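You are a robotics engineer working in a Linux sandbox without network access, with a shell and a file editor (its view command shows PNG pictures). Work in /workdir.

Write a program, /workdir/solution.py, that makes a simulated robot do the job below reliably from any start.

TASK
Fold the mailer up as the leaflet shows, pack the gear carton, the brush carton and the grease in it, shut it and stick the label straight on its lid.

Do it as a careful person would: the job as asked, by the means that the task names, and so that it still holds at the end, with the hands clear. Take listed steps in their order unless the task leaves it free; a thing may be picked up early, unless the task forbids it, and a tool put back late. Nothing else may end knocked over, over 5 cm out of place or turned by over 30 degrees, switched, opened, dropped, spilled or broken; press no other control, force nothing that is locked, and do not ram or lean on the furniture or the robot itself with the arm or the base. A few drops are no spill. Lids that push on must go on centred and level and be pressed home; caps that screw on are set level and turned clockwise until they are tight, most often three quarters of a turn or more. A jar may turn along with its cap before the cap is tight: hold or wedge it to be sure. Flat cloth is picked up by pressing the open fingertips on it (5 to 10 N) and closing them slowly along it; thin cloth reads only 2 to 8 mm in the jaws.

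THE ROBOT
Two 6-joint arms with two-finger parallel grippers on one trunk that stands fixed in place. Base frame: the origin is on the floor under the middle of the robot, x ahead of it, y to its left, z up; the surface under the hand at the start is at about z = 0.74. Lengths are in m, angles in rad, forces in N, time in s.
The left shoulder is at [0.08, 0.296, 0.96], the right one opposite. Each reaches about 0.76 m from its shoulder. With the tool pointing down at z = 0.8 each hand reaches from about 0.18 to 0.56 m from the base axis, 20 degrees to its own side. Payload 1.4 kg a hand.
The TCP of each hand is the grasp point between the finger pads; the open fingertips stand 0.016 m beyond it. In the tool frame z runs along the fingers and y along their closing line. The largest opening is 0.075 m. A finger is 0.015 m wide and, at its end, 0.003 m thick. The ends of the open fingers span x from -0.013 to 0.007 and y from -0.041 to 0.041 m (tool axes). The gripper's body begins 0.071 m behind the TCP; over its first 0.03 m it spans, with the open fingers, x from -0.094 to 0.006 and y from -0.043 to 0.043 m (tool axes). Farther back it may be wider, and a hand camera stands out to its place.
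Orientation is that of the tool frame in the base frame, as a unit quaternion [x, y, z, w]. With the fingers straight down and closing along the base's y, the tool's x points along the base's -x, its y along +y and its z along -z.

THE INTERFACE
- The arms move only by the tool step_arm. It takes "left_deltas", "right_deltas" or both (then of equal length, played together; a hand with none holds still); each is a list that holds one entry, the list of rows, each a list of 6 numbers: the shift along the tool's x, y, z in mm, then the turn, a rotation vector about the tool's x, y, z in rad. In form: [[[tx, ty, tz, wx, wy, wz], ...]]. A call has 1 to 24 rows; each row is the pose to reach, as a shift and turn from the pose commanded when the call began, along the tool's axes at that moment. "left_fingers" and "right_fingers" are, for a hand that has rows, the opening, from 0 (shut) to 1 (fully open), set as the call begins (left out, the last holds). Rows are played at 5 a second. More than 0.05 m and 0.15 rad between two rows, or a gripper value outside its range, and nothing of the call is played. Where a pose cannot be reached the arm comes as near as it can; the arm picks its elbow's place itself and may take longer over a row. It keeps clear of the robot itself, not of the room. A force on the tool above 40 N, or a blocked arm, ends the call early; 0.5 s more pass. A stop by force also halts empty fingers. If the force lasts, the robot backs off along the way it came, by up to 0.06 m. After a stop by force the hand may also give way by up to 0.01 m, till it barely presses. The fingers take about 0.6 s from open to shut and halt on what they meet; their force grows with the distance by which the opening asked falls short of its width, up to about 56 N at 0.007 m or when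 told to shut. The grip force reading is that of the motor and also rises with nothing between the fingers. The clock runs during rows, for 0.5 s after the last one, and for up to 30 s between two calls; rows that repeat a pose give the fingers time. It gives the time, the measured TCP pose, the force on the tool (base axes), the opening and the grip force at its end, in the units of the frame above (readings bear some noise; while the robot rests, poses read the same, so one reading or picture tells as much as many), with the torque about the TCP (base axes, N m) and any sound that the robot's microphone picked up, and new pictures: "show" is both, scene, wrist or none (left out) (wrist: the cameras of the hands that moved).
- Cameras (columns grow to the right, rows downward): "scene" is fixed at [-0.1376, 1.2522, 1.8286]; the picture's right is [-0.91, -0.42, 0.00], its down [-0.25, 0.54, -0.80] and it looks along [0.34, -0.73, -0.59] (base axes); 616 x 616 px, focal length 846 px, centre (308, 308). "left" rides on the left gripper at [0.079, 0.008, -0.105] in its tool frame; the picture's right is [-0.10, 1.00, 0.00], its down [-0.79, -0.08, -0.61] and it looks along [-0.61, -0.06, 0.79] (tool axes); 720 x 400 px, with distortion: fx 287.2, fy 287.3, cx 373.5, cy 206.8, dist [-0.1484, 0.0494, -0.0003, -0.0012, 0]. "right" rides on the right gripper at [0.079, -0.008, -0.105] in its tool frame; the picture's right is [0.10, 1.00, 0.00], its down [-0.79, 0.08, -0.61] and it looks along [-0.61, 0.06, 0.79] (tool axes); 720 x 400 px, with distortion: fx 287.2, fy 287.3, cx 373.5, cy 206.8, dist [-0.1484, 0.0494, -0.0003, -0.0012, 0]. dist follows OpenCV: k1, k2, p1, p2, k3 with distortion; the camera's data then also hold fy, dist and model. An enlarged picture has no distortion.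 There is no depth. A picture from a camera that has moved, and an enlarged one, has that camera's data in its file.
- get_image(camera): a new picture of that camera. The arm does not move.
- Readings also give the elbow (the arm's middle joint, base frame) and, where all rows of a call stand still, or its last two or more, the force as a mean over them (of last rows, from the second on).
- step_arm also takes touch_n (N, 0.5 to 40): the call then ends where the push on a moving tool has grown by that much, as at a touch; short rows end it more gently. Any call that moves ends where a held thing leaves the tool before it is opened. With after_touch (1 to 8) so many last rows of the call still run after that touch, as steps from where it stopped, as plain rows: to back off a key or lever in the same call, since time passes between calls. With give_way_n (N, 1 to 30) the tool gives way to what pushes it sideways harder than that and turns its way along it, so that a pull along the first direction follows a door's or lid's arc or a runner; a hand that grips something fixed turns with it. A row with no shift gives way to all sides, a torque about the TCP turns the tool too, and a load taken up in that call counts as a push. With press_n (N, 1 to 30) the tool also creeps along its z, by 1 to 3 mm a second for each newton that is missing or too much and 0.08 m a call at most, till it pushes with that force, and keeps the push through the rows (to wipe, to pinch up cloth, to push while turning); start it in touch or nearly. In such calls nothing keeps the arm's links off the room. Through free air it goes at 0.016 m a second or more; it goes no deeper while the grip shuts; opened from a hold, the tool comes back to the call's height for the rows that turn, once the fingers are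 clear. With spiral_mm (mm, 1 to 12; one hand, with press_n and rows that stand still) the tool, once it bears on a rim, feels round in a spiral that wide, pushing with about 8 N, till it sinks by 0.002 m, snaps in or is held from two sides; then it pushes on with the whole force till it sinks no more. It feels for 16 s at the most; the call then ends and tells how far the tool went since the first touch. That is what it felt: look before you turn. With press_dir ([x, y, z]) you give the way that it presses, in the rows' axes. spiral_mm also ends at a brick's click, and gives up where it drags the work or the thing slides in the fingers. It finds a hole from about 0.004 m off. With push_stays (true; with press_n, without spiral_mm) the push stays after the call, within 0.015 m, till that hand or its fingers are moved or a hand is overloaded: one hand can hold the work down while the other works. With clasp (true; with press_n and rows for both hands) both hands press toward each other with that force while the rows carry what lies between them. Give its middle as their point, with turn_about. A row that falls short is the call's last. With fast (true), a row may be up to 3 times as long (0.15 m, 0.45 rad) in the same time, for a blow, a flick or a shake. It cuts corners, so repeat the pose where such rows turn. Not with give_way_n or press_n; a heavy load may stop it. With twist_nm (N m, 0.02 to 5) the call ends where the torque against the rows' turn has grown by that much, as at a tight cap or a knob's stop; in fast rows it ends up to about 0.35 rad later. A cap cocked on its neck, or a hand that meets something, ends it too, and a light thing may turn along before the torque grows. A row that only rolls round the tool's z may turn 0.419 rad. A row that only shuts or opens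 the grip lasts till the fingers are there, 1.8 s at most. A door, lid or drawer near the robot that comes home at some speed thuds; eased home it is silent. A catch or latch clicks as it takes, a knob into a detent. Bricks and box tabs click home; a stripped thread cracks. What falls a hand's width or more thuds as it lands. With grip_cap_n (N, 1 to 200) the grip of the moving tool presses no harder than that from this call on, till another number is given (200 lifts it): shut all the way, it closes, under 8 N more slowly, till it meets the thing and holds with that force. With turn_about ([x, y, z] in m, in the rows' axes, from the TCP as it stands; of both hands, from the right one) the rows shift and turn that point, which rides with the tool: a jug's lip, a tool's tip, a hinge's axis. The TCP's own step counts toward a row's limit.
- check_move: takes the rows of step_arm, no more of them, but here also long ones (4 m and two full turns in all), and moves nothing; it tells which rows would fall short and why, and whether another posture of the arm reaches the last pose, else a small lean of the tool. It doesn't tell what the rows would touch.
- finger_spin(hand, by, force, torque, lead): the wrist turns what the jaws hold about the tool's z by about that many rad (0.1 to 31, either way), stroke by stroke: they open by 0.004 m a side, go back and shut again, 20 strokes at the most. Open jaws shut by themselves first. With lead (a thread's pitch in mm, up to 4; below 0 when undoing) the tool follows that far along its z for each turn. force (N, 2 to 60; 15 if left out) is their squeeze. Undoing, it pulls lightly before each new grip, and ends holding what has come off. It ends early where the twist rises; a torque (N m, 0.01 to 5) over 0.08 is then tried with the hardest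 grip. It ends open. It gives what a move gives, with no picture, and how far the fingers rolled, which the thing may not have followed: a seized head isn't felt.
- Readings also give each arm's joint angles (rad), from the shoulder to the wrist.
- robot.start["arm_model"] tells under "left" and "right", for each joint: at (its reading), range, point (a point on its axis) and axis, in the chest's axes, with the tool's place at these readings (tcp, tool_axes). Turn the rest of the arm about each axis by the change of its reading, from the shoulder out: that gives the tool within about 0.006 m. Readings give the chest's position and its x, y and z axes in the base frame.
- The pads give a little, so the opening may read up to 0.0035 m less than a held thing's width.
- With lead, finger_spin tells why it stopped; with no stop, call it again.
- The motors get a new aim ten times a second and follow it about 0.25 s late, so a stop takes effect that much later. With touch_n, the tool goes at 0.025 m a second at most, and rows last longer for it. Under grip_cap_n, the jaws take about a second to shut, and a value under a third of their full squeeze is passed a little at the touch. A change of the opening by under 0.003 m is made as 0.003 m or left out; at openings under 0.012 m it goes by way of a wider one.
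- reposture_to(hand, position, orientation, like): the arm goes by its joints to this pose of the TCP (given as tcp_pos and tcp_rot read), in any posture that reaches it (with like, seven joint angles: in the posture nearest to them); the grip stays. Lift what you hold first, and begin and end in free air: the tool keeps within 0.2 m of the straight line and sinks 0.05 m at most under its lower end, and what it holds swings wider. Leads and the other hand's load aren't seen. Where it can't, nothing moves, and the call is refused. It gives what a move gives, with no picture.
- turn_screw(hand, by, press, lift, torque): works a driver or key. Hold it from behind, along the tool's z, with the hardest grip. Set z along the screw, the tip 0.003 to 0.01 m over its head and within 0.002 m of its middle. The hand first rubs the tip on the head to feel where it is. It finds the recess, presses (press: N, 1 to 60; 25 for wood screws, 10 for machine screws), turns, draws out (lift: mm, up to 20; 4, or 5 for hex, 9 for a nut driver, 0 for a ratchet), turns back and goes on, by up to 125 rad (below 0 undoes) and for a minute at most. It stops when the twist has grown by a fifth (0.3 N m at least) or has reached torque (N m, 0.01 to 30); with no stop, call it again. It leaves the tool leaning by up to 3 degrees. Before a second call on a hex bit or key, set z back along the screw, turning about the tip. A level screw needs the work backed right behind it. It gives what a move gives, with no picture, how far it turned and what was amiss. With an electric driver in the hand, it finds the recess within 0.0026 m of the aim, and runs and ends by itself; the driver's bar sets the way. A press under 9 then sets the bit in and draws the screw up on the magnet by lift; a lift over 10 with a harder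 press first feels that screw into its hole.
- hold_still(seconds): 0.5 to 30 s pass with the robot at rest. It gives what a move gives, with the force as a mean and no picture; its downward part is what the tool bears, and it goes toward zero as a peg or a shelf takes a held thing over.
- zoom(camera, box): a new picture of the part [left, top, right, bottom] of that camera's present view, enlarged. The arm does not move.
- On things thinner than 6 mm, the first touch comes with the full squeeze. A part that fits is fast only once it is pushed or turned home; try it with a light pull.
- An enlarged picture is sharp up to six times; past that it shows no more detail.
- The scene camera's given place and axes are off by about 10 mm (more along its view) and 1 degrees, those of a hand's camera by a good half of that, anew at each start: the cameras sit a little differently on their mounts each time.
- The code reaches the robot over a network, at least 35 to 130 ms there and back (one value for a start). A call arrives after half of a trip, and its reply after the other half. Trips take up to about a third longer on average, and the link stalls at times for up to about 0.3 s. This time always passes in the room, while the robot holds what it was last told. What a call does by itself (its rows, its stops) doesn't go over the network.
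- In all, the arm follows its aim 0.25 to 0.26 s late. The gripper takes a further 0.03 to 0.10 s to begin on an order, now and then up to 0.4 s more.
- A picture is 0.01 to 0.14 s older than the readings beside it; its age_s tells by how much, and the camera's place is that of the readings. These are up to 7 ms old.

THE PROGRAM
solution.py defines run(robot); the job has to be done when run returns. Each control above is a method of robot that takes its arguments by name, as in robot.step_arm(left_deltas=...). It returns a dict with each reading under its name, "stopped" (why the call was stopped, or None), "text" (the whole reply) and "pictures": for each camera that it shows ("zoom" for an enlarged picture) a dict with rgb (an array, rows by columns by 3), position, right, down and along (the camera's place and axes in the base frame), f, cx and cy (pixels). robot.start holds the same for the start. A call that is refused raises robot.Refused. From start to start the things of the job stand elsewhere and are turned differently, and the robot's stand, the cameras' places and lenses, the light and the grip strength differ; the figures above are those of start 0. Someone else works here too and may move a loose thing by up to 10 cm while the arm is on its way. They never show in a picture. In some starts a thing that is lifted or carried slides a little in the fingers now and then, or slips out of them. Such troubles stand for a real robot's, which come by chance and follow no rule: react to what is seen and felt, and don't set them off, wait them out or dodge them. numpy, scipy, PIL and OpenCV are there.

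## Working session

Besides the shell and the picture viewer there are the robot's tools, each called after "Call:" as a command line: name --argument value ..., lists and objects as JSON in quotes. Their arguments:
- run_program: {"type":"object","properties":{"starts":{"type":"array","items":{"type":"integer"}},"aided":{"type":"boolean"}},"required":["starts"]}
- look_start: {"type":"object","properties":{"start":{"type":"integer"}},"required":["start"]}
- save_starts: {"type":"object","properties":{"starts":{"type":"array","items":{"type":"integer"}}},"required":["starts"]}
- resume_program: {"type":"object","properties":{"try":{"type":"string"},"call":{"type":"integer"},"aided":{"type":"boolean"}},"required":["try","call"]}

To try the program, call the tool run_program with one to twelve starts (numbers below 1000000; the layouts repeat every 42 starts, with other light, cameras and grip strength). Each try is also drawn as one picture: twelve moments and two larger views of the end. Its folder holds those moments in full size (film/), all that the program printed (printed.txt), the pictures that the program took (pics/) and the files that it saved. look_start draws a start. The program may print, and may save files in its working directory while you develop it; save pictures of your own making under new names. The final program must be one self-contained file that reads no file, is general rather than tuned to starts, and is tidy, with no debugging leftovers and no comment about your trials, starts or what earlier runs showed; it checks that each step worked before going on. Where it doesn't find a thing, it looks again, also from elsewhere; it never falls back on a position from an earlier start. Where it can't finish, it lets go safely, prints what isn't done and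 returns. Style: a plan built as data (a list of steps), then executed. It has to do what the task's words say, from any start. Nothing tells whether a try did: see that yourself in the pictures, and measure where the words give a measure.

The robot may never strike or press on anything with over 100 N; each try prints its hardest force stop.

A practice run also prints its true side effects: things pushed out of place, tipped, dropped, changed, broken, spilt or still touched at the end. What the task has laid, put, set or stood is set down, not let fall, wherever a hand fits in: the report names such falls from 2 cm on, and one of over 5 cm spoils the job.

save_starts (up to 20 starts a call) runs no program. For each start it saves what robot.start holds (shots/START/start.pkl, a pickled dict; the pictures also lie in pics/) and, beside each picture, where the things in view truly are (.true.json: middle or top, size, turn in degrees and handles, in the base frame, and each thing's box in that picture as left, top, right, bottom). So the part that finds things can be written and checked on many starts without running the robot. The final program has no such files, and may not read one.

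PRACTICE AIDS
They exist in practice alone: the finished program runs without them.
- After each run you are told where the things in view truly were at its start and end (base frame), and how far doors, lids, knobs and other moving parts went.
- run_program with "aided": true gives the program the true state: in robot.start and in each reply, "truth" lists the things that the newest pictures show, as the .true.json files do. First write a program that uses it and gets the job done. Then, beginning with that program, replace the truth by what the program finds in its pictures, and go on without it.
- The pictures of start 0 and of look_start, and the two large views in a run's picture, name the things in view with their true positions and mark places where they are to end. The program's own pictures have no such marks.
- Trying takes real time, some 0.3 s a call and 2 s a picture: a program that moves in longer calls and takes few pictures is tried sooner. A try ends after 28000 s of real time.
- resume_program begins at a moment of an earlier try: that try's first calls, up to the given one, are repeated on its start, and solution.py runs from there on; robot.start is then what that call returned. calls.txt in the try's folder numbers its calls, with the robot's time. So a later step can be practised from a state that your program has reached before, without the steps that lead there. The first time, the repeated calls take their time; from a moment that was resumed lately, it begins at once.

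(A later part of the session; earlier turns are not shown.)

```bash
cd /workdir; cat src/i_route.py src/j_pilot.py
```

```text
# ---------------------------------------------------------------- where on the bench each phase is done
# The hands reach each fold only with the mailer at certain places, so it is carried about between the phases.

Grip = namedtuple("Grip", "cast hold")
Leg = namedtuple("Leg", "grip boxes rehearsal")
Stop = namedtuple("Stop", "legs grip box rehearsal")
SET_ASIDE_COST = 3.0


def after(angles, moves):
    """The crease angles that these moves leave."""
    for move in moves:
        angles = {**angles, **move.card}
    return angles


def rehearse(grip, steps, angles, support=FLOOR_CORNERS):
    """A rehearsal of taking a hold, doing these steps and letting go."""
    seen = grip.cast.angles(angles)
    moves = grip.hold.take(seen) if grip.hold else []
    for step in steps:
        moves += step.moves(after(seen, moves), grip.hold)
    moves += grip.hold.leave(after(seen, moves)) if grip.hold else []
    return Rehearsal(grip.cast.moves(moves), angles, support)


class Router:
    """Finds the cheapest way through the phases on a grid of places round the box's present one."""
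    STRIDE = np.array([0.02, 0.02, 7.5 * DEG])

    def __init__(self, room, phases):
        self.room, self.phases, angles = room, phases, room.angles
        here = np.r_[room.box[:2, 3], heading(room.box)]
        low = np.minimum(np.ceil(([0.24, -0.2] - here[:2]) / 0.02), 0).astype(int)
        high = np.maximum(np.floor(([0.58, 0.26] - here[:2]) / 0.02), 0).astype(int)
        cells = np.moveaxis(np.mgrid[low[0]:high[0] + 1, low[1]:high[1] + 1, :48], 0, -1)
        self.boxes, self.start = flat_poses(here + cells * self.STRIDE), (-low[0], -low[1], 0)
        self.layers, self.rehearsals, packed = [], [], set()
        for phase in phases:
            items = {name: item for name, item in room.items.items() if name not in packed}
            ways = {grip: rehearse(grip, phase.steps_left(grip, angles), angles) for grip in phase.grips}
            carries = {grip: rehearse(grip, [], angles, FLOOR_CORNERS / 2) for grip in phase.carriers}
            self.rehearsals.append((ways, carries))
            self.layers.append([{grip: self.margins(rehearsal, items, phase.packs, angles) for grip, rehearsal in ways.items()},
                                {grip: self.margins(rehearsal, items, (), angles) for grip, rehearsal in carries.items()}])
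            angles, packed = next(iter(ways.values())).end, packed | set(phase.packs)

    def margins(self, rehearsal, items, packs, angles):
        """Maps of the margin to the room, and to each loose item."""
        boxes = self.boxes.reshape(-1, 4, 4)
        maps = {None: rehearsal.margins(self.room, boxes)}
        alive = maps[None] > 0
        for name, item in items.items():
            maps[name] = np.ones(len(boxes))
            if alive.any():
                maps[name][alive] = rehearsal.footprint_margins(item, boxes[alive])
                if name in packs:
                    picking = packing_margins(self.room, name, item.frame[None], boxes[alive], angles)[0]
                    maps[name][alive] = np.minimum(maps[name][alive], picking)
        return {name: values.reshape(self.boxes.shape[:3]) for name, values in maps.items()}

    @staticmethod
    def spread(value, toll):
        """From each cell, the least cost of carrying the box on to any cell and paying the value there."""
        cost = np.where(np.isfinite(toll), value + toll, np.inf)
        while True:
            less = np.minimum(cost, minimum_filter(cost, 3, mode=("nearest", "nearest", "wrap")) + toll)
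            if (less == cost).all():
                return cost
            cost = less

    def descend(self, cost, final, cell):
        cells = [cell]
        while cost[cells[-1]] < final[cells[-1]]:
            near = cells[-1] + np.mgrid[-1:2, -1:2, -1:2].reshape(3, -1).T
            near[:, 2] %= cost.shape[2]
            near = near[((near >= 0) & (near < cost.shape)).all(1)]
            cells.append(tuple(near[cost[tuple(near.T)].argmin()]))
        return cells

    def solve(self, aside):
        """Cost and stops of the best way, with these items out of it."""
        def cost_of(maps):
            return penalty(np.min([values for name, values in maps.items() if name not in aside], 0))

        value, trail = np.zeros(self.boxes.shape[:3]), []
        for phase, (ways, carries) in reversed(list(zip(self.phases, self.layers))):
            doing = {grip: 4 * cost_of(maps) for grip, maps in ways.items()}
            values, rounds = [value + np.min(list(doing.values()), 0)], []
            tolls = {grip: 0.02 + 0.3 * cost_of(maps) for grip, maps in carries.items()}
            for _ in range(phase.regrips if tolls else 0):
                costs = {grip: self.spread(values[-1], toll) for grip, toll in tolls.items()}
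                totals = {grip: cost + 3 * tolls[grip] + (0.2 if grip in ways else grip.hold.effort) for grip, cost in costs.items()}
                rounds.append((costs, totals))
                values.append(np.min([values[-1], *totals.values()], 0))
            trail.append((doing, values, rounds, tolls))
            value = values[-1]
        cell, stops = self.start, []
        if not np.isfinite(value[cell]):
            return np.inf, None
        for (doing, values, rounds, tolls), (ways, carries) in zip(reversed(trail), self.rehearsals):
            legs = []
            for before, (costs, totals) in reversed(list(zip(values, rounds))):
                grip = min(totals, key=lambda grip: totals[grip][cell])
                if totals[grip][cell] < before[cell]:
                    cells = self.descend(costs[grip], before + tolls[grip], cell)
                    legs.append(Leg(grip, np.array([self.boxes[cell] for cell in cells]), carries[grip]))
                    cell = cells[-1]
            grip = min(doing, key=lambda grip: doing[grip][cell])
            stops.append(Stop(legs, grip, self.boxes[cell], ways[grip]))
        return value[self.start], stops

    def best(self):
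        """The stops, None if there is no way, and the items that have to be set aside for them."""
        names = tuple(self.room.items)
        least, stops = self.solve(names)
        best = (least + SET_ASIDE_COST * len(names), stops, names)
        for count in range(len(names)):
            for aside in combinations(names, count):
                if least + SET_ASIDE_COST * count < best[0] - 0.5:
                    cost, stops = self.solve(aside)
                    best = min(best, (cost + SET_ASIDE_COST * count, stops, aside), key=lambda way: way[0])
        return best[1:]


# ---------------------------------------------------------------- through free air

ROOMY = 0.035
JOINT_WEIGHTS = np.array([1.0, 1.0, 0.8, 0.6, 0.6, 0.5])
NO_LOAD = np.zeros((0, 4))
ITEM_LOAD = np.array([(x, y, -5, 14) for x in (-12, 12) for y in (-16, 16)]) * MM
LABEL_LOAD = np.array([(x, 0, z, 14) for x in (-16, 16) for z in (10, 35, 58)]) * MM


def in_wrist_view(cameras, points):
    """For each pose of a hand's camera, which points it sees past its own fingers."""
    local = (points - cameras[:, None, :3, 3]) @ cameras[:, :3, :3]
    x, y = np.moveaxis(local[..., :2] / np.maximum(local[..., 2:], 1e-3), -1, 0)
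    return (np.abs(x) < 1.25) & (y > -0.68) & (y < 0.55) & (np.abs(x) > 0.6 * y + 0.03)


class Pilot:
    """Takes the hands from place to place, clear of the room and of each other."""

    def __init__(self, rig, room, scene_eye):
        self.rig, self.room, self.scene_eye = rig, room, scene_eye
        self.loads, self.ceiling = {name: NO_LOAD for name in HANDS}, BENCH
        self.random = np.random.default_rng(0)

    def bulk(self, name, q=None, width=0.0):
        arm = self.rig.arms[name]
        q, width = (arm.posture[None], arm.width) if q is None else (q, width)
        return arm.linkage.balls(q, np.vstack([hand_balls(width), self.loads[name]]), whole=True)

    def gaps(self, name, q, width=0.0):
        """The least gap to anything in each of these postures."""
        balls = self.bulk(name, q, width)
        lower, upper = balls[:, :-len(UPPER_ARM)], balls[:, -len(UPPER_ARM):]
        over_shoulder = np.linalg.norm(lower[:, ARM_BALLS - 1, :2] - self.rig.arms[name].linkage.foot, axis=1) - 0.08
        return np.min([least_gaps(self.room.blocks + self.room.loose_blocks, lower[:, 2:]),
                       (lower[..., 2] - lower[..., 3]).min(1) - self.ceiling, over_shoulder,
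                       ball_gaps(lower[:, 3:], self.bulk(other_hand(name))) - 0.012, ball_gaps(lower[:, ARM_BALLS:], upper)], 0)

    @staticmethod
    def along(corners, count):
        """Postures at even steps along each of these broken lines."""
        shares = np.linspace(0, corners.shape[1] - 1, count)
        k = np.minimum(shares.astype(int), corners.shape[1] - 2)
        return corners[:, k] + (shares - k)[:, None] * (corners[:, k + 1] - corners[:, k])

    def way(self, name, first, last, width):
        """Corners of a clear and short way between two postures."""
        arm = self.rig.arms[name]
        ends = self.gaps(name, np.array([first, last]), width)
        low = np.min([arm.linkage.low + arm.errors[:6] + [0.15, 0.15, 0.15, 0.15, 0.35, 0.15], first, last], 0)
        high = np.max([arm.linkage.high + arm.errors[:6] - [0.15, 0.15, 0.15, 0.15, 0.35, 0.15], first, last], 0)

        def rate(ways):
            q = self.along(ways, 37)
            gaps = self.gaps(name, q.reshape(-1, 6), width).reshape(len(ways), -1)
            steps = np.linalg.norm(np.diff(q, axis=1) * JOINT_WEIGHTS, axis=2)
            gone = np.c_[np.zeros(len(ways)), steps.cumsum(1)]
            wanted = np.minimum(ROOMY, np.minimum(ends[0] + 0.12 * gone, ends[1] + 0.12 * (gone[:, -1:] - gone)))
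            short = np.maximum(wanted - gaps, 0)[:, 1:] / 0.008
            safe = (gaps > np.minimum(0.003, ends.min() - 0.003)).all(1)
            return gone[:, -1] + (short ** 2 * steps).sum(1) + 5 * ~safe, short.max(1), safe

        ways = np.linspace(first, last, 4)[None]
        for attempt in range(16):
            costs, short, safe = rate(ways)
            k = costs.argmin()
            if safe[k] and (short[k] < (0.6 if attempt < 2 else 1.2) or attempt > 4):
                return ways[k]
            ways = np.repeat(ways[k][None], 48, 0)
            spread = self.random.choice([0.05, 0.12, 0.25, 0.5], (47, 1, 1)) / JOINT_WEIGHTS
            ways[1:, 1:3] += spread * (self.random.normal(size=(47, 1, 6)) + self.random.normal(size=(47, 2, 6))) / 2
            if attempt == 0:
                for row, rise in enumerate((40, 80, 130, 180), 1):
                    ways[row, 1:3] = arm.linkage.joints(raised(arm.linkage.tips(np.array([first, last])), rise))
            ways = np.where(np.isnan(ways), ways[0], ways).clip(low, high)
        raise Failed(f"the {name} hand finds no free way")

    def path(self, name, goal, width):
        """Fingertip poses, a row apart, that lead to the goal."""
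        arm = self.rig.arms[name]
        last = arm.linkage.joints(goal[None])[0]
        if not np.isfinite(last).all():
            raise Failed(f"the {name} hand can't reach {np.round(goal[:3, 3], 3)}")
        first = arm.linkage.joints(arm.aim[None])[0]
        first = first if np.abs(first - arm.posture).max() < 0.3 else arm.posture
        if np.abs(last - first).max() < 0.12:
            return [goal]
        q = self.along(self.way(name, first, last, width)[None], 151)[0]
        tips = arm.linkage.tips(q)
        steps = np.array([twist(inverse(a) @ b) for a, b in zip(tips, tips[1:])])
        rows = np.max([np.linalg.norm(steps[:, :3], axis=1) / 0.034, np.linalg.norm(steps[:, 3:], axis=1) / 0.098,
                       np.abs(np.diff(q, axis=0)).max(1) / 0.14], 0).cumsum()
        marks = np.linspace(0, rows[-1], int(np.ceil(rows[-1])) + 1)[1:-1]
        return [tips[k] for k in np.searchsorted(rows, marks) + 1] + [goal]

    def fly(self, name, goal, width=None, rest=1):
        arm = self.rig.arms[name]
        carrying = len(self.loads[name]) > 0
        fingers = {} if carrying or width is None else {name: width}
        self.rig.move({name: self.path(name, goal, max(arm.width, width or 0.0))}, 0.04, fingers, rest, carrying)

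    def hiding(self, name, q, points):
        """The share of these points that the arm hides from the scene camera in each posture."""
        return balls_hide(self.bulk(name, q), np.tile(self.scene_eye, (len(q), 1)), points).mean(1)

    def effort(self, name, q):
        return np.linalg.norm((q - self.rig.arms[name].posture) * JOINT_WEIGHTS, axis=1)

    def distance_to_box(self, name):
        return np.linalg.norm((self.rig.arms[name].tip - self.room.box)[:3, 3])

    def usable(self, name, tips, gap, most):
        """Some of these poses that the hand can take with this gap to everything, and their postures."""
        q, margin = self.room.postures(name, tips)
        keep = np.flatnonzero(margin > 0.012)[:4 * most]
        keep = keep[self.gaps(name, q[keep]) > gap][:most] if len(keep) else keep
        return tips[keep], q[keep]

    def outlooks(self, name, target, nearest, farthest, most=150):
        """Poses from which the hand's camera looks at a place from all round."""
        count = 3000
        azimuth, roll = self.random.uniform(-np.pi, np.pi, (2, count))
        slant = np.arccos(self.random.uniform(0.55, 1, count))
        axes = turns(2, azimuth) @ turns(1, np.pi - slant) @ turns(2, roll)
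        cameras = np.tile(np.eye(4), (count, 1, 1))
        cameras[:, :3, 3] = target - axes[:, :, 2] * self.random.uniform(nearest, farthest, (count, 1))
        cameras[:, :3, :3] = axes @ turns(0, -self.random.uniform(0.2, 0.4, count))
        arm = self.rig.arms[name]
        return self.usable(name, np.concatenate([arm.aim[None], cameras @ inverse(arm.camera)]), 0.028, most)

    def vantage(self, name, points, nearest, farthest, tried=()):
        """The pose from which the hand's camera sees these points best, while the scene camera sees them too.
        It keeps away from the places that the camera has tried."""
        tips, q = self.outlooks(name, points.mean(0), nearest, farthest)
        if not len(tips):
            raise Failed(f"the {name} hand finds no place to look from")
        cameras = tips @ self.rig.arms[name].camera
        eyes = cameras[:, :3, 3]
        seen = in_wrist_view(cameras, points) & ~balls_hide(self.bulk(other_hand(name)), eyes, points)
        if self.room.box is not None:
            stack = self.room.box @ panel_stack(self.room.angles)
            seen &= np.array([card_hits(stack, eye, points)[1] > -3 * MM for eye in eyes])
        worth = seen.mean(1) - 0.35 * self.hiding(name, q, points) - 0.07 * self.effort(name, q) \
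            - 0.6 * np.linalg.norm(eyes - points.mean(0), axis=1) \
            - sum(5 * (0.14 - np.linalg.norm(eyes - eye, axis=1)).clip(0) for eye in tried)
        best = np.argsort(-worth)[:16]
        direct = self.along(np.stack([np.tile(self.rig.arms[name].posture, (len(best), 1)), q[best]], 1), 10)
        gaps = self.gaps(name, direct.reshape(-1, 6)).reshape(len(best), -1)
        return tips[best[(worth[best] - 8 * (np.minimum(gaps[:, 0], 0.02) - gaps.min(1)).clip(0, 0.04)).argmax()]]

    def berth(self, name):
        """A pose out at the arm's own side that leaves the scene camera its view of the bench."""
        side = self.rig.arms[name].side
        tips = np.array([pose([0.06 + reach * np.cos(swing * DEG), side * (0.3 + reach * np.sin(swing * DEG)), height],
                              tool_axes(side * swing, lean, side * swing))
                         for swing in (55, 70, 85) for reach in (0.22, 0.3, 0.38) for height in (0.9, 0.96) for lean in (0, 25)])
        tips, q = self.usable(name, tips, 0.03, len(tips))
        bench = np.array([(x, y, BENCH + 0.04) for x in np.linspace(0.26, 0.6, 8) for y in np.linspace(-0.35, 0.4, 16)])
        return tips[(self.hiding(name, q, bench) + 0.02 * np.abs(q[:, 0] - LEVEL[0])).argmin()]
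```

```bash
cd /workdir; cat src/o_plan.py
```

```text
# ---------------------------------------------------------------- steps
# A step's moves serve the router's rehearsal too. After each try of a step, the pictures tell whether it is done.

class Fold:
    """Moves that leave some creases at least at the given angles. A fold with a peak goes farther at each new try."""

    def __init__(self, script, goal, peak=None, **fixed):
        self.script, self.goal, self.peak, self.fixed = script, goal, peak, fixed

    def moves(self, angles, hold, attempt=0):
        return self.script(angles, **self.fixed, **({"peak": self.peak + 5 * attempt} if self.peak else {}))

    def reached(self, angles, short=0):
        return all(angles[crease] >= least - short for crease, least in self.goal.items())

    def done(self, job, grip, attempt):
        """After two tries a little less will do."""
        return self.reached(grip.cast.angles(job.room.angles), 3 * max(attempt - 1, 0))

    def perform(self, job, grip, attempt):
        moves = grip.cast.moves(self.moves(grip.cast.angles(job.room.angles), grip.hold, attempt))
        if not any(grip.cast.worker in move.paths for move in moves):
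            job.park(grip.cast.worker)
        if not grip.hold:
            job.approach(grip.cast.worker, moves)
        job.play(moves)
        job.inspect(grip.cast.worker, list(after({}, moves)))


class Check:
    """A step that is done again if the steps after it have undone it."""

    def __init__(self, step):
        self.done, self.perform = step.done, step.perform

    def moves(self, angles, hold):
        return []

    def reached(self, angles):
        return True


class Lock(Fold):
    """A side wall is rolled over. It is locked once both its tabs have clicked, or else if it stays up try after try."""

    def __init__(self):
        super().__init__(lock_side_moves, {"right outer": 80, "right top": 60, "right inner": 80})
        self.tries = 0

    def done(self, job, grip, attempt):
        return set(grip.cast.angles(LOCKED)) <= job.locked

    def perform(self, job, grip, attempt):
        clicks = job.rig.clicks
        super().perform(job, grip, attempt)
        self.tries = self.tries + 1 if super().done(job, grip, 0) else 0
        if self.tries > 2 or job.rig.clicks >= clicks + 2 and grip.cast.angles(job.room.angles)["right outer"] > 80:
            job.locked |= set(grip.cast.angles(LOCKED))
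            job.room.angles = {**job.room.angles, **grip.cast.angles(LOCKED)}


class Pack:
    """An item goes to its slot in the box."""

    def __init__(self, item, x):
        self.item, self.x = item, x

    def moves(self, angles, hold, side=1):
        return put_moves(hand_at(side * self.x, -4, 9, (90, PACK_PITCH, 0)), KINDS[self.item].size[0], 72)

    def reached(self, angles):
        return False

    def done(self, job, grip, attempt):
        return self.item in job.packed

    def way(self, room, planned):
        """The grasp, with either hand, and the moves that bring the item to its slot most easily; None if none do."""
        item, best = room.items[self.item], (np.inf, None)
        for cast in CASTS:
            moves = cast.moves(self.moves(room.angles, None, cast.side * planned.side))
            putting = max(Rehearsal(moves, room.angles).margins(room, room.box[None])[0], 0.003 * (cast == planned))
            for grasp in item_grasps(cast.worker, item.size, True):
                margin = min(putting, picking_margin(room, self.item, grasp)) - 0.002
                if margin > 0:
                    ends, _ = room.postures(grasp.hand, np.array([item.frame @ grasp.tip, room.box @ moves[0].paths[grasp.hand][0][0]]))
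                    cost = penalty(margin) + 0.15 * np.linalg.norm(np.diff(ends, axis=0) * JOINT_WEIGHTS)
                    best = min(best, (cost, (grasp, moves)), key=lambda way: way[0])
        return best[1]

    def perform(self, job, grip, attempt):
        room = job.room

        def choose():
            if not self.way(room, grip.cast):
                job.set_aside(self.item, room.box, room.angles, [(rehearse(grip, [self], room.angles), room.box[None])])
            way = self.way(room, grip.cast)
            if not way:
                raise Failed(f"the {self.item} can't be gripped where it lies")
            return way

        moves = job.pick_up(self.item, choose)
        job.approach(job.cargo.grasp.hand, moves)
        job.play(moves)
        job.unload()
        job.locate(self.item)


class Stick:
    """The label goes from the feeder onto the lid."""

    def __init__(self, pinch):
        self.pinch, self.stuck = pinch, False
        self.place = LID_TOP @ pose([pinch.cast.side * LABEL_MIDDLE * MM, -LABEL_LENGTH / 2, 0])

    def moves(self, angles, hold):
        return lay_label_moves(self.place, self.pinch.skew) + smooth_label_moves(self.place)

    def reached(self, angles):
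        return False

    def done(self, job, grip, attempt):
        return self.stuck

    def perform(self, job, grip, attempt):
        cast, slope, skew = self.pinch
        if not len(job.pilot.loads[LABELLER]):
            job.inspect(LABELLER)
            if self.seen_on_lid(job) is None:
                self.fetch(job)
        if len(job.pilot.loads[LABELLER]):
            hover, *lay = cast.moves(lay_label_moves(self.place, skew))
            job.approach(LABELLER, [hover])
            job.play([hover])
            job.pilot.loads[LABELLER] = NO_LOAD
            job.play(lay)
        smooth = cast.moves(smooth_label_moves(self.place))
        job.approach(LABELLER, smooth)
        job.play(smooth)
        job.inspect(LABELLER, ["lid"])
        label = self.seen_on_lid(job)
        self.stuck = label is not None
        if self.stuck and abs(wrap(heading(label), np.pi)) > 5 * DEG:
            print("The label is on the lid, but not straight.")

    def fetch(self, job):
        cast, slope, skew = self.pinch
        job.park(other_hand(LABELLER))
        job.find("label")
        job.play(cast.moves(take_label_moves(slope, skew)), job.room.label)
        if job.notice("label", job.look(LABELLER)):
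            raise Failed("the label is still on the feeder")
        job.pilot.loads[LABELLER] = LABEL_LOAD

    @staticmethod
    def seen_on_lid(job):
        """The label's pose in the box frame, if it shows on the lid."""
        kind, box = KINDS["label"], job.room.box
        lid = apply(box @ LID_TOP, _cuboid(160, 100, 0))
        for look in (partial(job.zoom, lid), partial(job.look_at, LABELLER, lid + 0.004 * UP)):
            place = spot(look(), kind, box[:2, 3] - 0.05, box[:2, 3] + 0.05, lid[:, 2].mean() - kind.size[2])
            if place is not None and np.linalg.norm((place - box)[:2, 3]) < 0.07:
                return inverse(box) @ place


class Phase:
    """Steps that are done with one grip at one place, and the holds that can carry the mailer there."""

    def __init__(self, title, steps, holds=(None,), sides=(1, -1), workers=HANDS, carriers=(), regrips=1):
        self.title, self.steps, self.regrips = title, steps, regrips
        self.grips = [Grip(Cast(worker, side), hold) for worker in workers for side in sides for hold in holds]
        self.carriers = [Grip(cast, hold) for cast in CASTS for hold in carriers]
        self.packs = [step.item for step in steps if isinstance(step, Pack)]

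    def steps_left(self, grip, angles):
        return [step for step in self.steps if not step.reached(grip.cast.angles(angles))] or self.steps[-1:]


def build_plan(pinch):
    """The leaflet's steps. Moves are written for the right side; side -1 mirrors them."""
    ears = [Fold(ear_moves, {f"right {end} ear": 83}, 161, end=end) for end in ("front", "back")]
    ears.append(Check(ears[0]))
    raise_side = Fold(raise_side_moves, {"right outer": 32})
    wing = Fold(wing_moves, {"right wing": 78}, 152)
    wall = [WALL_PINCH]
    return [
        Phase("lift the front wall", [Fold(lift_front_moves, {"front": 26}, 78)], BRIDGES[:1], carriers=BRIDGES, regrips=3),
        Phase("lift the back wall", [Fold(lift_back_moves, {"back": 26}, 65)], BRIDGES[:1], carriers=BRIDGES, regrips=2),
        Phase("raise the front wall", [Fold(front_moves, {"front": 74}, 148)], [FLOOR_PIN], carriers=BRIDGES),
        Phase("raise the back wall", [Fold(back_moves, {"back": 78}, 150)], [FLAP_PIN], carriers=wall),
        Phase("turn in the right ears", ears, wall, [1], carriers=wall),
        Phase("turn in the left ears", ears, wall, [-1], carriers=wall),
        Phase("roll and lock the left wall", [raise_side, Fold(square_back_moves, {"back": 84}, 93), Lock()], wall, [-1], carriers=wall),
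        Phase("roll and lock the right wall", [raise_side, Lock()], wall, [1], carriers=wall),
        Phase("pack the three items", [Pack(item, x) for item, x in zip(ITEMS, (-49, -1, 49))], workers=[PACKER], carriers=wall),
        Phase("turn in the lid's right wing", [wing], [TUCK_PINCH], [1], carriers=wall),
        Phase("turn in the lid's left wing", [wing, Fold(bend_tuck_moves, {"tuck": 25}, 74)], [TUCK_PINCH], [-1]),
        Phase("lower the lid", [Fold(lower_lid_moves, {"lid": 32})]),
        Phase("tuck the flap in", [Fold(curl_tuck_moves, {"tuck": 67}, 136), Fold(tuck_in_moves, {"lid": 62, "tuck": 86}, 117)], [BACKSTOP]),
        Phase("press the lid home", [Fold(press_lid_moves, {"lid": 87})]),
        Phase("stick the label on", [Stick(pinch)], sides=[pinch.cast.side], workers=[LABELLER], carriers=[CLASP]),
    ]


# ---------------------------------------------------------------- carrying the plan out

class Foreman:
    """Takes the job through the plan's phases, and finds a new route whenever the mailer has left the old one."""

    def __init__(self, job, plan):
        self.job, self.plan, self.stops = job, list(plan), []

    def on_route(self):
        room, stop = self.job.room, self.stops[0]
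        if stop.legs:
            return apart(room.box, stop.legs[0].boxes[0]) < 0.02
        return not self.plan[0].carriers or (apart(room.box, stop.box) < 0.025 and self.margin() > 0.002)

    def margin(self):
        """The room for the rest of this phase, with the mailer as it now lies."""
        room, grip = self.job.room, self.stops[0].grip
        rehearsal = rehearse(grip, self.plan[0].steps_left(grip, room.angles), room.angles)
        return min([rehearsal.margins(room, room.box[None])[0]]
                   + [rehearsal.footprint_margins(item, room.box[None])[0] + 0.004 for item in room.items.values()])

    def creases_in_play(self):
        if not self.stops:
            return []
        cast, hold = self.stops[0].grip
        angles = cast.angles(self.job.room.angles)
        return list(cast.angles(after({}, [move for step in self.plan[0].steps for move in step.moves(angles, hold)])))

    def route(self):
        stops, aside = Router(self.job.room, self.plan).best()
        if not stops and not (self.stops and not self.stops[0].legs):
            raise Failed("the hands find no place at which to fold the mailer")
        self.stops = stops or self.stops
        sweeps = [(stop.rehearsal, stop.box[None]) for stop in self.stops]
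        sweeps += [(leg.rehearsal, leg.boxes) for stop in self.stops for leg in stop.legs]
        for name in aside if stops else ():
            packing = next(stop for phase, stop in zip(self.plan, self.stops) if phase.packs)
            self.job.set_aside(name, packing.box, packing.rehearsal.start, sweeps)

    def arrive(self):
        for _ in range(3):
            if not self.stops or not self.on_route():
                self.route()
            while self.stops[0].legs and self.on_route():
                self.job.take(self.stops[0].legs[0].grip)
                if self.on_route():
                    self.job.carry(self.stops[0].legs.pop(0))
            if not self.stops[0].legs and self.on_route():
                return

    def work(self):
        job, grip = self.job, self.stops[0].grip
        for step in self.plan[0].steps:
            for attempt in range(4):
                if step.done(job, grip, attempt):
                    break
                if attempt == 3:
                    raise Failed("the card doesn't stay as it should")
                if attempt and self.plan[0].carriers and self.margin() < 0:
                    raise Failed("the hands have no room here")
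                if job.grip != grip:
                    job.take(grip)
                    if grip.hold in (WALL_PINCH, TUCK_PINCH):
                        job.inspect(grip.cast.worker)
                step.perform(job, grip, attempt)

    def carry_out(self):
        setbacks = 0
        while self.plan:
            try:
                if setbacks:
                    self.job.let_go()
                    self.job.take_stock(self.creases_in_play())
                self.arrive()
                self.work()
            except Failed as trouble:
                setbacks += 1
                print(f"Setback at '{self.plan[0].title}': {trouble}")
                if setbacks > 3:
                    raise
            else:
                setbacks = 0
                del self.plan[0], self.stops[0]


def run(robot):
    job, foreman = Job(robot), None
    try:
        get_ready(job)
        foreman = Foreman(job, build_plan(label_pinch_for(job.room)))
        foreman.carry_out()
    except (Failed, robot.Refused) as trouble:
        left = ", ".join(phase.title for phase in foreman.plan) if foreman else "the whole job"
        print(f"Stopped because {trouble}. Not done: {left}.")
    with suppress(Failed, robot.Refused):
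        job.let_go()
        for name in HANDS:
            job.park(name)
```

```bash
cd /workdir; cat src/h_rehearse.py src/hh_grasp.py; cat dev/t50.py; cat dev/dry.py; cat dev/rooms.py
```

```text
# ---------------------------------------------------------------- rehearsing moves
# A margin is the least clearance (m) that moves keep from everything, joints' ends included; below 0 they can't be made.

AMPLE = 0.022
FLOOR_CORNERS = np.array([(x, y, 0) for x in (-80, 80) for y in (-52, 52)]) * MM


def _card_points(spacing=6.0):
    points = {}
    for name, (*_, outline) in PANELS.items():
        low, high = np.min(outline, 0), np.max(outline, 0)
        grid = np.mgrid[low[0] + 3:high[0]:spacing, low[1] + 3:high[1]:spacing].reshape(2, -1).T
        flat = np.vstack([grid[_inside(outline, grid)], outline, _edge_samples(outline, 4.0)[0]])
        points[name] = np.c_[flat, np.zeros(len(flat))] * MM
    return points


CARD_POINTS = _card_points()


def card_blocks(angles, box=np.eye(4)):
    return [Block(box @ frame, CARD_POINTS[name].min(0) - UP * CARD / 2, CARD_POINTS[name].max(0) + UP * CARD / 2)
            for name, frame in panel_frames(angles).items()]


def penalty(margin):
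    return np.where(margin > 0, (1 - np.minimum(margin, AMPLE) / AMPLE) ** 2, np.inf)


class Thing:
    """Something on the bench, with its frame in the middle of its underside."""

    def __init__(self, frame, size):
        self.frame, self.size = frame, np.array(size)

    @property
    def block(self):
        return Block(self.frame, self.size * [-0.5, -0.5, 0], self.size * [0.5, 0.5, 1])

    @property
    def outline(self):
        corners = np.array([(-1, -1), (1, -1), (1, 1), (-1, 1)]) * self.size[:2] / 2
        points = np.vstack([corners, _edge_samples(corners, 0.015)[0]])
        return apply(self.frame, np.c_[points, np.zeros(len(points))])


class Stand:
    """The robot's column, which card that juts out over the bench's edge can meet."""
    size = np.array([0.17, 0.17, 0.05])
    outline = np.array([(0.088 * np.cos(angle), 0.088 * np.sin(angle), BENCH) for angle in np.linspace(-1.6, 1.6, 17)])


class Room:
    """The arms and what stands round them."""

    def __init__(self, arms):
        self.arms = arms
        self.edge, self.leaflet, self.feeder, self.label, self.items = 0.0, None, None, None, {}
        self.box, self.angles = None, {name: 0.0 for name in CREASES}

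    @property
    def blocks(self):
        blocks = TRUNK + ([self.feeder.block] if self.feeder else [])
        if self.leaflet:
            depth, length, height = self.leaflet.size
            foot = self.leaflet.frame @ pose([-depth / 2, 0, 0], turn([0, 20 * DEG, 0]))
            blocks = blocks + [Block(foot, (0, -length / 2, 0), (depth, length / 2, height))]
        return blocks

    @property
    def loose_blocks(self):
        card = card_blocks(self.angles, self.box) if self.box is not None else []
        return [block for block in card if block.top > BENCH + 0.008] + [item.block for item in self.items.values()]

    def gaps(self, balls):
        """How clear of the room an arm stands; the fingers may come down to the bench."""
        above = (balls[:, :ARM_BALLS + len(PALM), 2] - balls[:, :ARM_BALLS + len(PALM), 3]).min(1) - BENCH + 0.008
        return np.minimum(least_gaps(self.blocks, balls[:, 2:]), above)

    def postures(self, name, tips):
        """Joints for fingertip poses, with their margin to the joints' ends."""
        arm = self.arms[name]
        q = arm.linkage.joints(tips)
        return q, 0.15 * (arm.linkage.leeway(q - arm.errors[:6]) - 0.07)


class Rehearsal:
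    """Moves laid out as snapshots, to be tried with the box at many places at once."""
    CELL, HALF = 0.003, 130

    def __init__(self, moves, angles=None, support=FLOOR_CORNERS):
        self.shots, self.support, self.fields, self.start = [], [support], {}, angles
        tips, widths, lean = {}, {}, np.eye(4)
        for move in moves:
            count = max(len(path) for path in move.paths.values())
            widths, before, leant = {**widths, **move.fingers}, angles, lean
            angles, lean = angles and {**angles, **move.card}, lean if move.lean is None else move.lean
            for k in range(count):
                share = (k + 1) / count
                tips = {**tips, **{name: path[min(k, len(path) - 1)][0] for name, path in move.paths.items()}}
                if self.differs(tips, 0.008 if k == count - 1 else 0.025):
                    shape = angles and {name: before[name] + share * (angles[name] - before[name]) for name in angles}
                    self.shots.append((tips, widths, shape, blend(leant, lean, share)))
            self.support += [tip[:3, 3] for path in move.paths.values() for tip, push in path if tip[2, 3] < 0.01 and push[2] < -4]
        self.support, self.end = np.vstack(self.support), angles

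    def differs(self, tips, least):
        last = self.shots[-1][0] if self.shots else {}
        return any(name not in last or np.abs(tip - last[name]).max(0) @ [0.04, 0.04, 0.04, 1] > least for name, tip in tips.items())

    def margins(self, room, boxes):
        """The margins with the box frame at each of these poses, loose things aside."""
        margin = ((boxes[:, 0, :3] @ self.support.T).min(1) + boxes[:, 0, 3] - room.edge + 0.012) if self.end else np.ones(len(boxes))
        shots = [self.shots[k] for k in sorted(range(len(self.shots)), key=lambda k: k % 4)]
        tests = [partial(self.reach_margins, room, shot[0]) for shot in shots]
        tests += [partial(self.footprint_margins, thing) for thing in (room.feeder, room.leaflet, Stand) if thing and self.end]
        for test in tests + [partial(self.bulk_margins, room, *shot) for shot in shots]:
            alive = np.flatnonzero(margin > 0)
            if len(alive):
                margin[alive] = np.minimum(margin[alive], test(boxes[alive]))
        return margin

    @staticmethod
    def reach_margins(room, tips, boxes):
        return np.min([room.postures(name, boxes @ tip)[1] for name, tip in tips.items()], 0)

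    @staticmethod
    def bulk_margins(room, tips, widths, shape, lean, boxes):
        blocks = [block for block in card_blocks(shape, lean) if block.top > 0.03] if shape else []
        gaps, arms = [], []
        for name, tip in tips.items():
            linkage = room.arms[name].linkage
            balls = linkage.balls(linkage.joints(boxes @ tip), hand_balls(widths.get(name, 0.0)))
            wrist = balls[:, 4:ARM_BALLS].copy()
            wrist[..., :3] = (wrist[..., :3] - boxes[:, None, :3, 3]) @ boxes[:, :3, :3]
            gaps += [room.gaps(balls), least_gaps(blocks, wrist)]
            arms.append(balls[:, 3:])
        if len(arms) == 2:
            gaps += [ball_gaps(a[:, :ARM_BALLS - 3], b) for a, b in (arms, arms[::-1])]
        return np.min(gaps, 0)

    def footprint_margins(self, thing, boxes):
        """Margins between a thing on the bench and all that the card and the hands sweep at its height."""
        height = min(thing.size[2], 0.08) + 0.008
        key = round(height, 2)
        if key not in self.fields:
            free = np.ones((2 * self.HALF,) * 2, np.uint8)
            for tips, widths, shape, lean in self.shots:
                for name, frame in (panel_frames(shape) if shape else {}).items():
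                    points = apply(lean @ frame, CARD_POINTS[name])
                    free[self.cells(*points[points[:, 2] < height, :2].T)] = 0
                for name, tip in tips.items():
                    balls = placed(hand_balls(widths.get(name, 0.0)), tip[None, :3, 3], tip[None, :3, :3])[0]
                    balls = balls[balls[:, 2] - balls[:, 3] < height]
                    for row, column, radius in zip(*self.cells(*balls[:, :2].T), balls[:, 3] / self.CELL + 1.5):
                        cv2.circle(free, (int(column), int(row)), int(radius), 0, -1)
            free = cv2.morphologyEx(free, cv2.MORPH_OPEN, np.ones((3, 3), np.uint8))
            self.fields[key] = (cv2.distanceTransform(free, cv2.DIST_L2, 5) - 1.5) * self.CELL
        places = (thing.outline @ [1, 1j, 0] - (boxes[:, :2, 3] @ [1, 1j])[:, None]) * (boxes[:, 0, :2] @ [1, 1j])[:, None]
        return self.fields[key][self.cells(places.real, places.imag)].min(1)

    def cells(self, x, y):
        return tuple(np.clip(v / self.CELL + self.HALF + 0.5, 0, 2 * self.HALF - 1).astype(int) for v in (y, x))


# ---------------------------------------------------------------- gripping the items and the label

PACKER, LABELLER, PACK_PITCH = "left", "right", 20
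Grasp = namedtuple("Grasp", "hand tip width skew")
Pinch = namedtuple("Pinch", "cast slope skew")


def item_grasps(hand, size, packing):
    """Grasps in an item's frame. To go into the box, a carton is gripped by its ends.
    The jaws may come at its sides askew: it turns square to them as they shut."""
    facings = range(0, 360, 30) if size[0] == size[1] else (90, 270) if packing else (0, 90, 180, 270)
    leans = [(PACK_PITCH, 0)] if packing else [(-20, 0), (5, 0), (20, 0), (35, 0), (45, 0), (45, 10), (45, -10)]
    return [Grasp(hand, pose(UP * (5 + pitch / 15 + abs(roll) / 5) * MM, hand_axes(facing - 90, pitch, -roll)),
                  size[int(facing % 180 != 90)], flat_pose(0, 0, skew * DEG))
            for facing in facings for pitch, roll in leans
            for skew in ((0,) if size[0] == size[1] or facing % 180 else (0, -25, 25))]


def grasp_margins(room, name, grasp, places, boxes, angles):
    """The margins of a grasp for each of these places of the item and each of these poses of the mailer."""
    margins = np.ones((len(places), len(boxes)))
    others = [item.block for other, item in room.items.items() if other != name]
    card = [block for block in card_blocks(angles) if block.top > 0.008]
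    for rise in (0, 70):
        q, leeway = room.postures(grasp.hand, raised(places @ grasp.tip, rise))
        margins = np.minimum(margins, leeway[:, None])
        alive = margins.max(1) > 0
        if alive.any():
            balls = room.arms[grasp.hand].linkage.balls(q[alive], hand_balls(opening_for(grasp.width)))
            local = np.repeat(balls[:, None, 4:], len(boxes), 1)
            local[..., :3] = (local[..., :3] - boxes[:, None, :3, 3]) @ boxes[:, :3, :3]
            to_card = least_gaps(card, local.reshape(-1, *local.shape[2:])).reshape(-1, len(boxes))
            to_room = np.minimum(room.gaps(balls), 2 * least_gaps(others, balls))
            margins[alive] = np.minimum(np.minimum(margins[alive], to_card), to_room[:, None])
    return margins


def packing_margins(room, name, places, boxes, angles):
    return np.max([grasp_margins(room, name, grasp, places, boxes, angles)
                   for grasp in item_grasps(PACKER, room.items[name].size, True)], 0)


def picking_margin(room, name, grasp):
    return grasp_margins(room, name, grasp, (room.items[name].frame @ grasp.skew)[None], room.box[None], room.angles)[0, 0]


def side_place(room, name, box, angles, sweeps):
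    """A grasp, and a place to take an item to that is clear of the sweeps (rehearsals with poses of the mailer)
    and from which it can be packed with the mailer at this pose and these angles."""
    item = room.items[name]
    grid = np.mgrid[room.edge + 0.06:0.66:0.025, -0.05:0.6:0.025, 0:np.pi:np.pi / 8].reshape(3, -1).T
    places = pose(-UP * CARD / 2) @ flat_poses(grid[grid[:, 0] > 0.23])
    margins = packing_margins(room, name, places, box[None], angles)[:, 0]
    for other, thing in room.items.items():
        if other != name:
            margins = np.minimum(margins, np.linalg.norm(places[:, :2, 3] - thing.frame[:2, 3], axis=1) - 0.085)
    places, margins = places[margins > 0], margins[margins > 0]
    for rehearsal, boxes in sweeps:
        for local in np.linalg.inv(places) @ boxes[:, None]:
            margins = np.minimum(margins, rehearsal.footprint_margins(Thing(np.eye(4), item.size), local))
    places, margins, best = places[margins > 0], margins[margins > 0], (np.inf, None, None)
    distances = np.linalg.norm(places[:, :2, 3] - item.frame[:2, 3], axis=1)
    for grasp in [grasp for hand in HANDS for grasp in item_grasps(hand, item.size, False)]:
        picking = picking_margin(room, name, grasp)
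        if picking > 0 and len(places):
            putting = grasp_margins(room, name, grasp, places, room.box[None], room.angles)[:, 0]
            oddness = abs(heading(grasp.skew)) + 3 * abs(grasp.tip[2, 1]) + max(0.0, grasp.tip[2, 0])
            costs = penalty(picking) + penalty(np.minimum(margins, putting)) + 0.3 * distances + oddness
            best = min(best, (costs.min(), grasp, places[costs.argmin()]), key=lambda way: way[0])
    if best[1] is None:
        raise Failed(f"the {name} can't be gripped where it lies")
    return best[1:]


def label_pinch_for(room):
    """The flattest and straightest pinch with which the hand gets at the label."""
    bare = copy(room)
    bare.feeder = None

    def cost(pinch):
        margin = Rehearsal(pinch.cast.moves(take_label_moves(pinch.slope, pinch.skew))).margins(bare, room.label[None])[0]
        return 2 * penalty(margin) + ((pinch.slope - 40) / 20) ** 2 + (pinch.skew / 40) ** 2 + 0.05 * (pinch.cast.side < 0)

    return min((Pinch(Cast(LABELLER, side), slope, skew) for side in (1, -1) for slope in (40, 50, 60, 70)
                for skew in (0, -15, -30, -45, 15)), key=cost)
exec(open('/workdir/dev/rooms.py').read())
print(np.allclose(hand_axes(30-90,20,-10),tool_axes(30)@turn([10*DEG,0,0])@turn([0,-20*DEG,0])),np.allclose(hand_axes(30-90,20),tool_axes(30,20,30)),hand_axes(0,20)[2,0],hand_axes(0,-20)[2,0])
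for n in (15,):
    room,blank,label=true_room(n); room.box=blank; room.label=label
    print(n,{k:(v.frame[:2,3]*1e3).round().tolist()+[round(heading(v.frame)/DEG)] for k,v in room.items.items()},'blank',(blank[:2,3]*1e3).round(),round(heading(blank)/DEG),'leaf',(room.leaflet.frame[:2,3]*1e3).round(),room.edge,'feeder',(room.feeder.frame[:2,3]*1e3).round(),heading(room.feeder.frame)/DEG)
    plan=build_plan(label_pinch_for(room)); r=Router(room,plan)
    for ph,(ways,carries) in zip(plan,r.layers):
        print(ph.title,[int((m[None]>0).sum()) for m in ways.values()],[int((m[None]>0).sum()) for m in carries.values()],[round(m[None][r.start]*1e3) for m in carries.values()])
"""kinematic dry run: python3 dev/dry.py START"""
import os,sys; os.environ['OMP_NUM_THREADS']='1'; os.environ['OPENBLAS_NUM_THREADS']='1'
N=int(sys.argv[1]); os.makedirs(f'/tmp/dry/{N}',exist_ok=True); os.chdir(f'/tmp/dry/{N}')
if os.path.exists('log.txt'): os.remove('log.txt')
exec(open('/workdir/dev/rooms.py').read())
exec(compile(open('/workdir/dev/harness.py').read(),'harness','exec'))
ROOM,BLANK,LABEL=true_room(N)
class Fake:
    class Refused(Exception): pass
    def __init__(s,n):
        s.start=pickle.load(open(f'/workdir/shots/{n}/start.pkl','rb'))
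        s.r={k:v for k,v in s.start.items() if k!='pictures'}; s.r['text']=''; s.r['pictures']={}; s.r['stopped']=None
        s.arms={h:Arm(h,s.start) for h in HANDS}; s.T={h:a.read for h,a in s.arms.items()}; s.q={h:a.q for h,a in s.arms.items()}
    def step_arm(s,**k):
        for h in s.T:
            if h+'_deltas' in k:
                rows=np.array(k[h+'_deltas'][0]); assert len(rows)<=24; T0=s.T[h]
                for d in rows:
                    T=T0@nudge(d*[1e-3,1e-3,1e-3,1,1,1]); e=twist(inverse(s.T[h])@T)
                    assert np.linalg.norm(e[:3])<0.05 and np.linalg.norm(e[3:])<0.15,e
                    s.T[h]=T; s.q[h],m=s.arms[h].chain.solve(T,s.q[h])
                    if m<0.02: say('   joint margin',h,m)
                a=JOB.rig.arms[h]; T=a.chain.forward(a.q_aim)[0]
                s.r[h+'_tcp_pos']=T[:3,3].tolist(); s.r[h+'_tcp_rot']=Rotation.from_matrix(T[:3,:3]).as_quat().tolist(); s.r[h+'_joint angles']=np.insert(a.q_aim,2,0).tolist()
                if h+'_fingers' in k: s.r[h+'_gripper_width']=k[h+'_fingers']*0.075
        s.r['t']+=len(rows)*0.2+0.6
        return dict(s.r)
    def hold_still(s,seconds): s.r['t']+=seconds; return dict(s.r)
    def get_image(s,camera): return dict(text='',pictures={camera:s.start['pictures'][camera]})
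    def zoom(s,camera,box): return dict(text='',pictures={'zoom':s.start['pictures'][camera]})
DRY=1
def _get_ready(job):
    global JOB; JOB=job; r=job.room; r.box=BLANK; r.edge,r.leaflet,r.items,r.feeder,r.label=ROOM.edge,ROOM.leaflet,dict(ROOM.items),ROOM.feeder,LABEL
    for h in HANDS: job.park(h)
Job.notice=lambda j,n,v:not(n=='label' and j.rig.arms[LABELLER].tip[2,3]>0.88 and np.linalg.norm((j.rig.arms[LABELLER].tip-j.room.label)[:2,3])<0.03 and TAKEN)
TAKEN=[]; _tl=Job.play
def play(j,moves,frame=None):
    _tl(j,moves,frame)
    if frame is j.room.label: TAKEN.append(1)
    if any(m.clicks for m in moves): j.rig.clicks+=2
Job.play=play
Job.verify=lambda *a:None; Job.feel=lambda *a:np.eye(4); Job.sightings=lambda j,*v:[]
def cp(job,item): job.look_at(PACKER,apply(job.room.box,BOX_INSIDE[::23]),0.2,0.3); job.packed.add(item)
Job.locate=cp
Stick.seen_on_lid=staticmethod(lambda j:np.eye(4) if TAKEN else None)
if len(sys.argv)>2: exec(sys.argv[2])
run(Fake(N))
exec(open('/workdir/dev/lib.py').read()); import time
LEAF=pickle.load(open('/workdir/dev/leaf.pkl','rb'))
SIZES={'gear carton':(0.056,0.04,0.02),'brush carton':(0.05,0.034,0.018),'grease':(0.042,0.042,0.02)}
def true_room(n):
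    st=pickle.load(open(f'/workdir/shots/{n}/start.pkl','rb')); th=true_things(n); room=Room({h:Arm(h,st) for h in HANDS}); a,d,lo,hi,cnt,ea,ex=LEAF[n%42]
    if n%42==13: a,d=-2*DEG,0.655
    room.edge=ex if cnt>100 else 0.19 if d>0.63 else 0.14
    room.leaflet=Thing(flat_pose(0,0,a,BENCH)@pose([d+0.075,0.03,0]),(0.15,0.56,0.3))
    T=lambda t:flat_pose(*t['centre'][:2],t['yaw']*DEG,BENCH)
    room.items={k:Thing(T(th[k]),s) for k,s in SIZES.items()}
    l=th['label']; label=T(l)@pose([0,-0.04,0.0752]); room.feeder=Thing(T(l)@pose([0,0.0425,0]),(0.12,0.118,0.075))
    if 'label feeder' in th: assert np.abs(room.feeder.frame[:2,3]-th['label feeder']['centre'][:2]).max()<0.003,n
    return room,true_box(th),label
```

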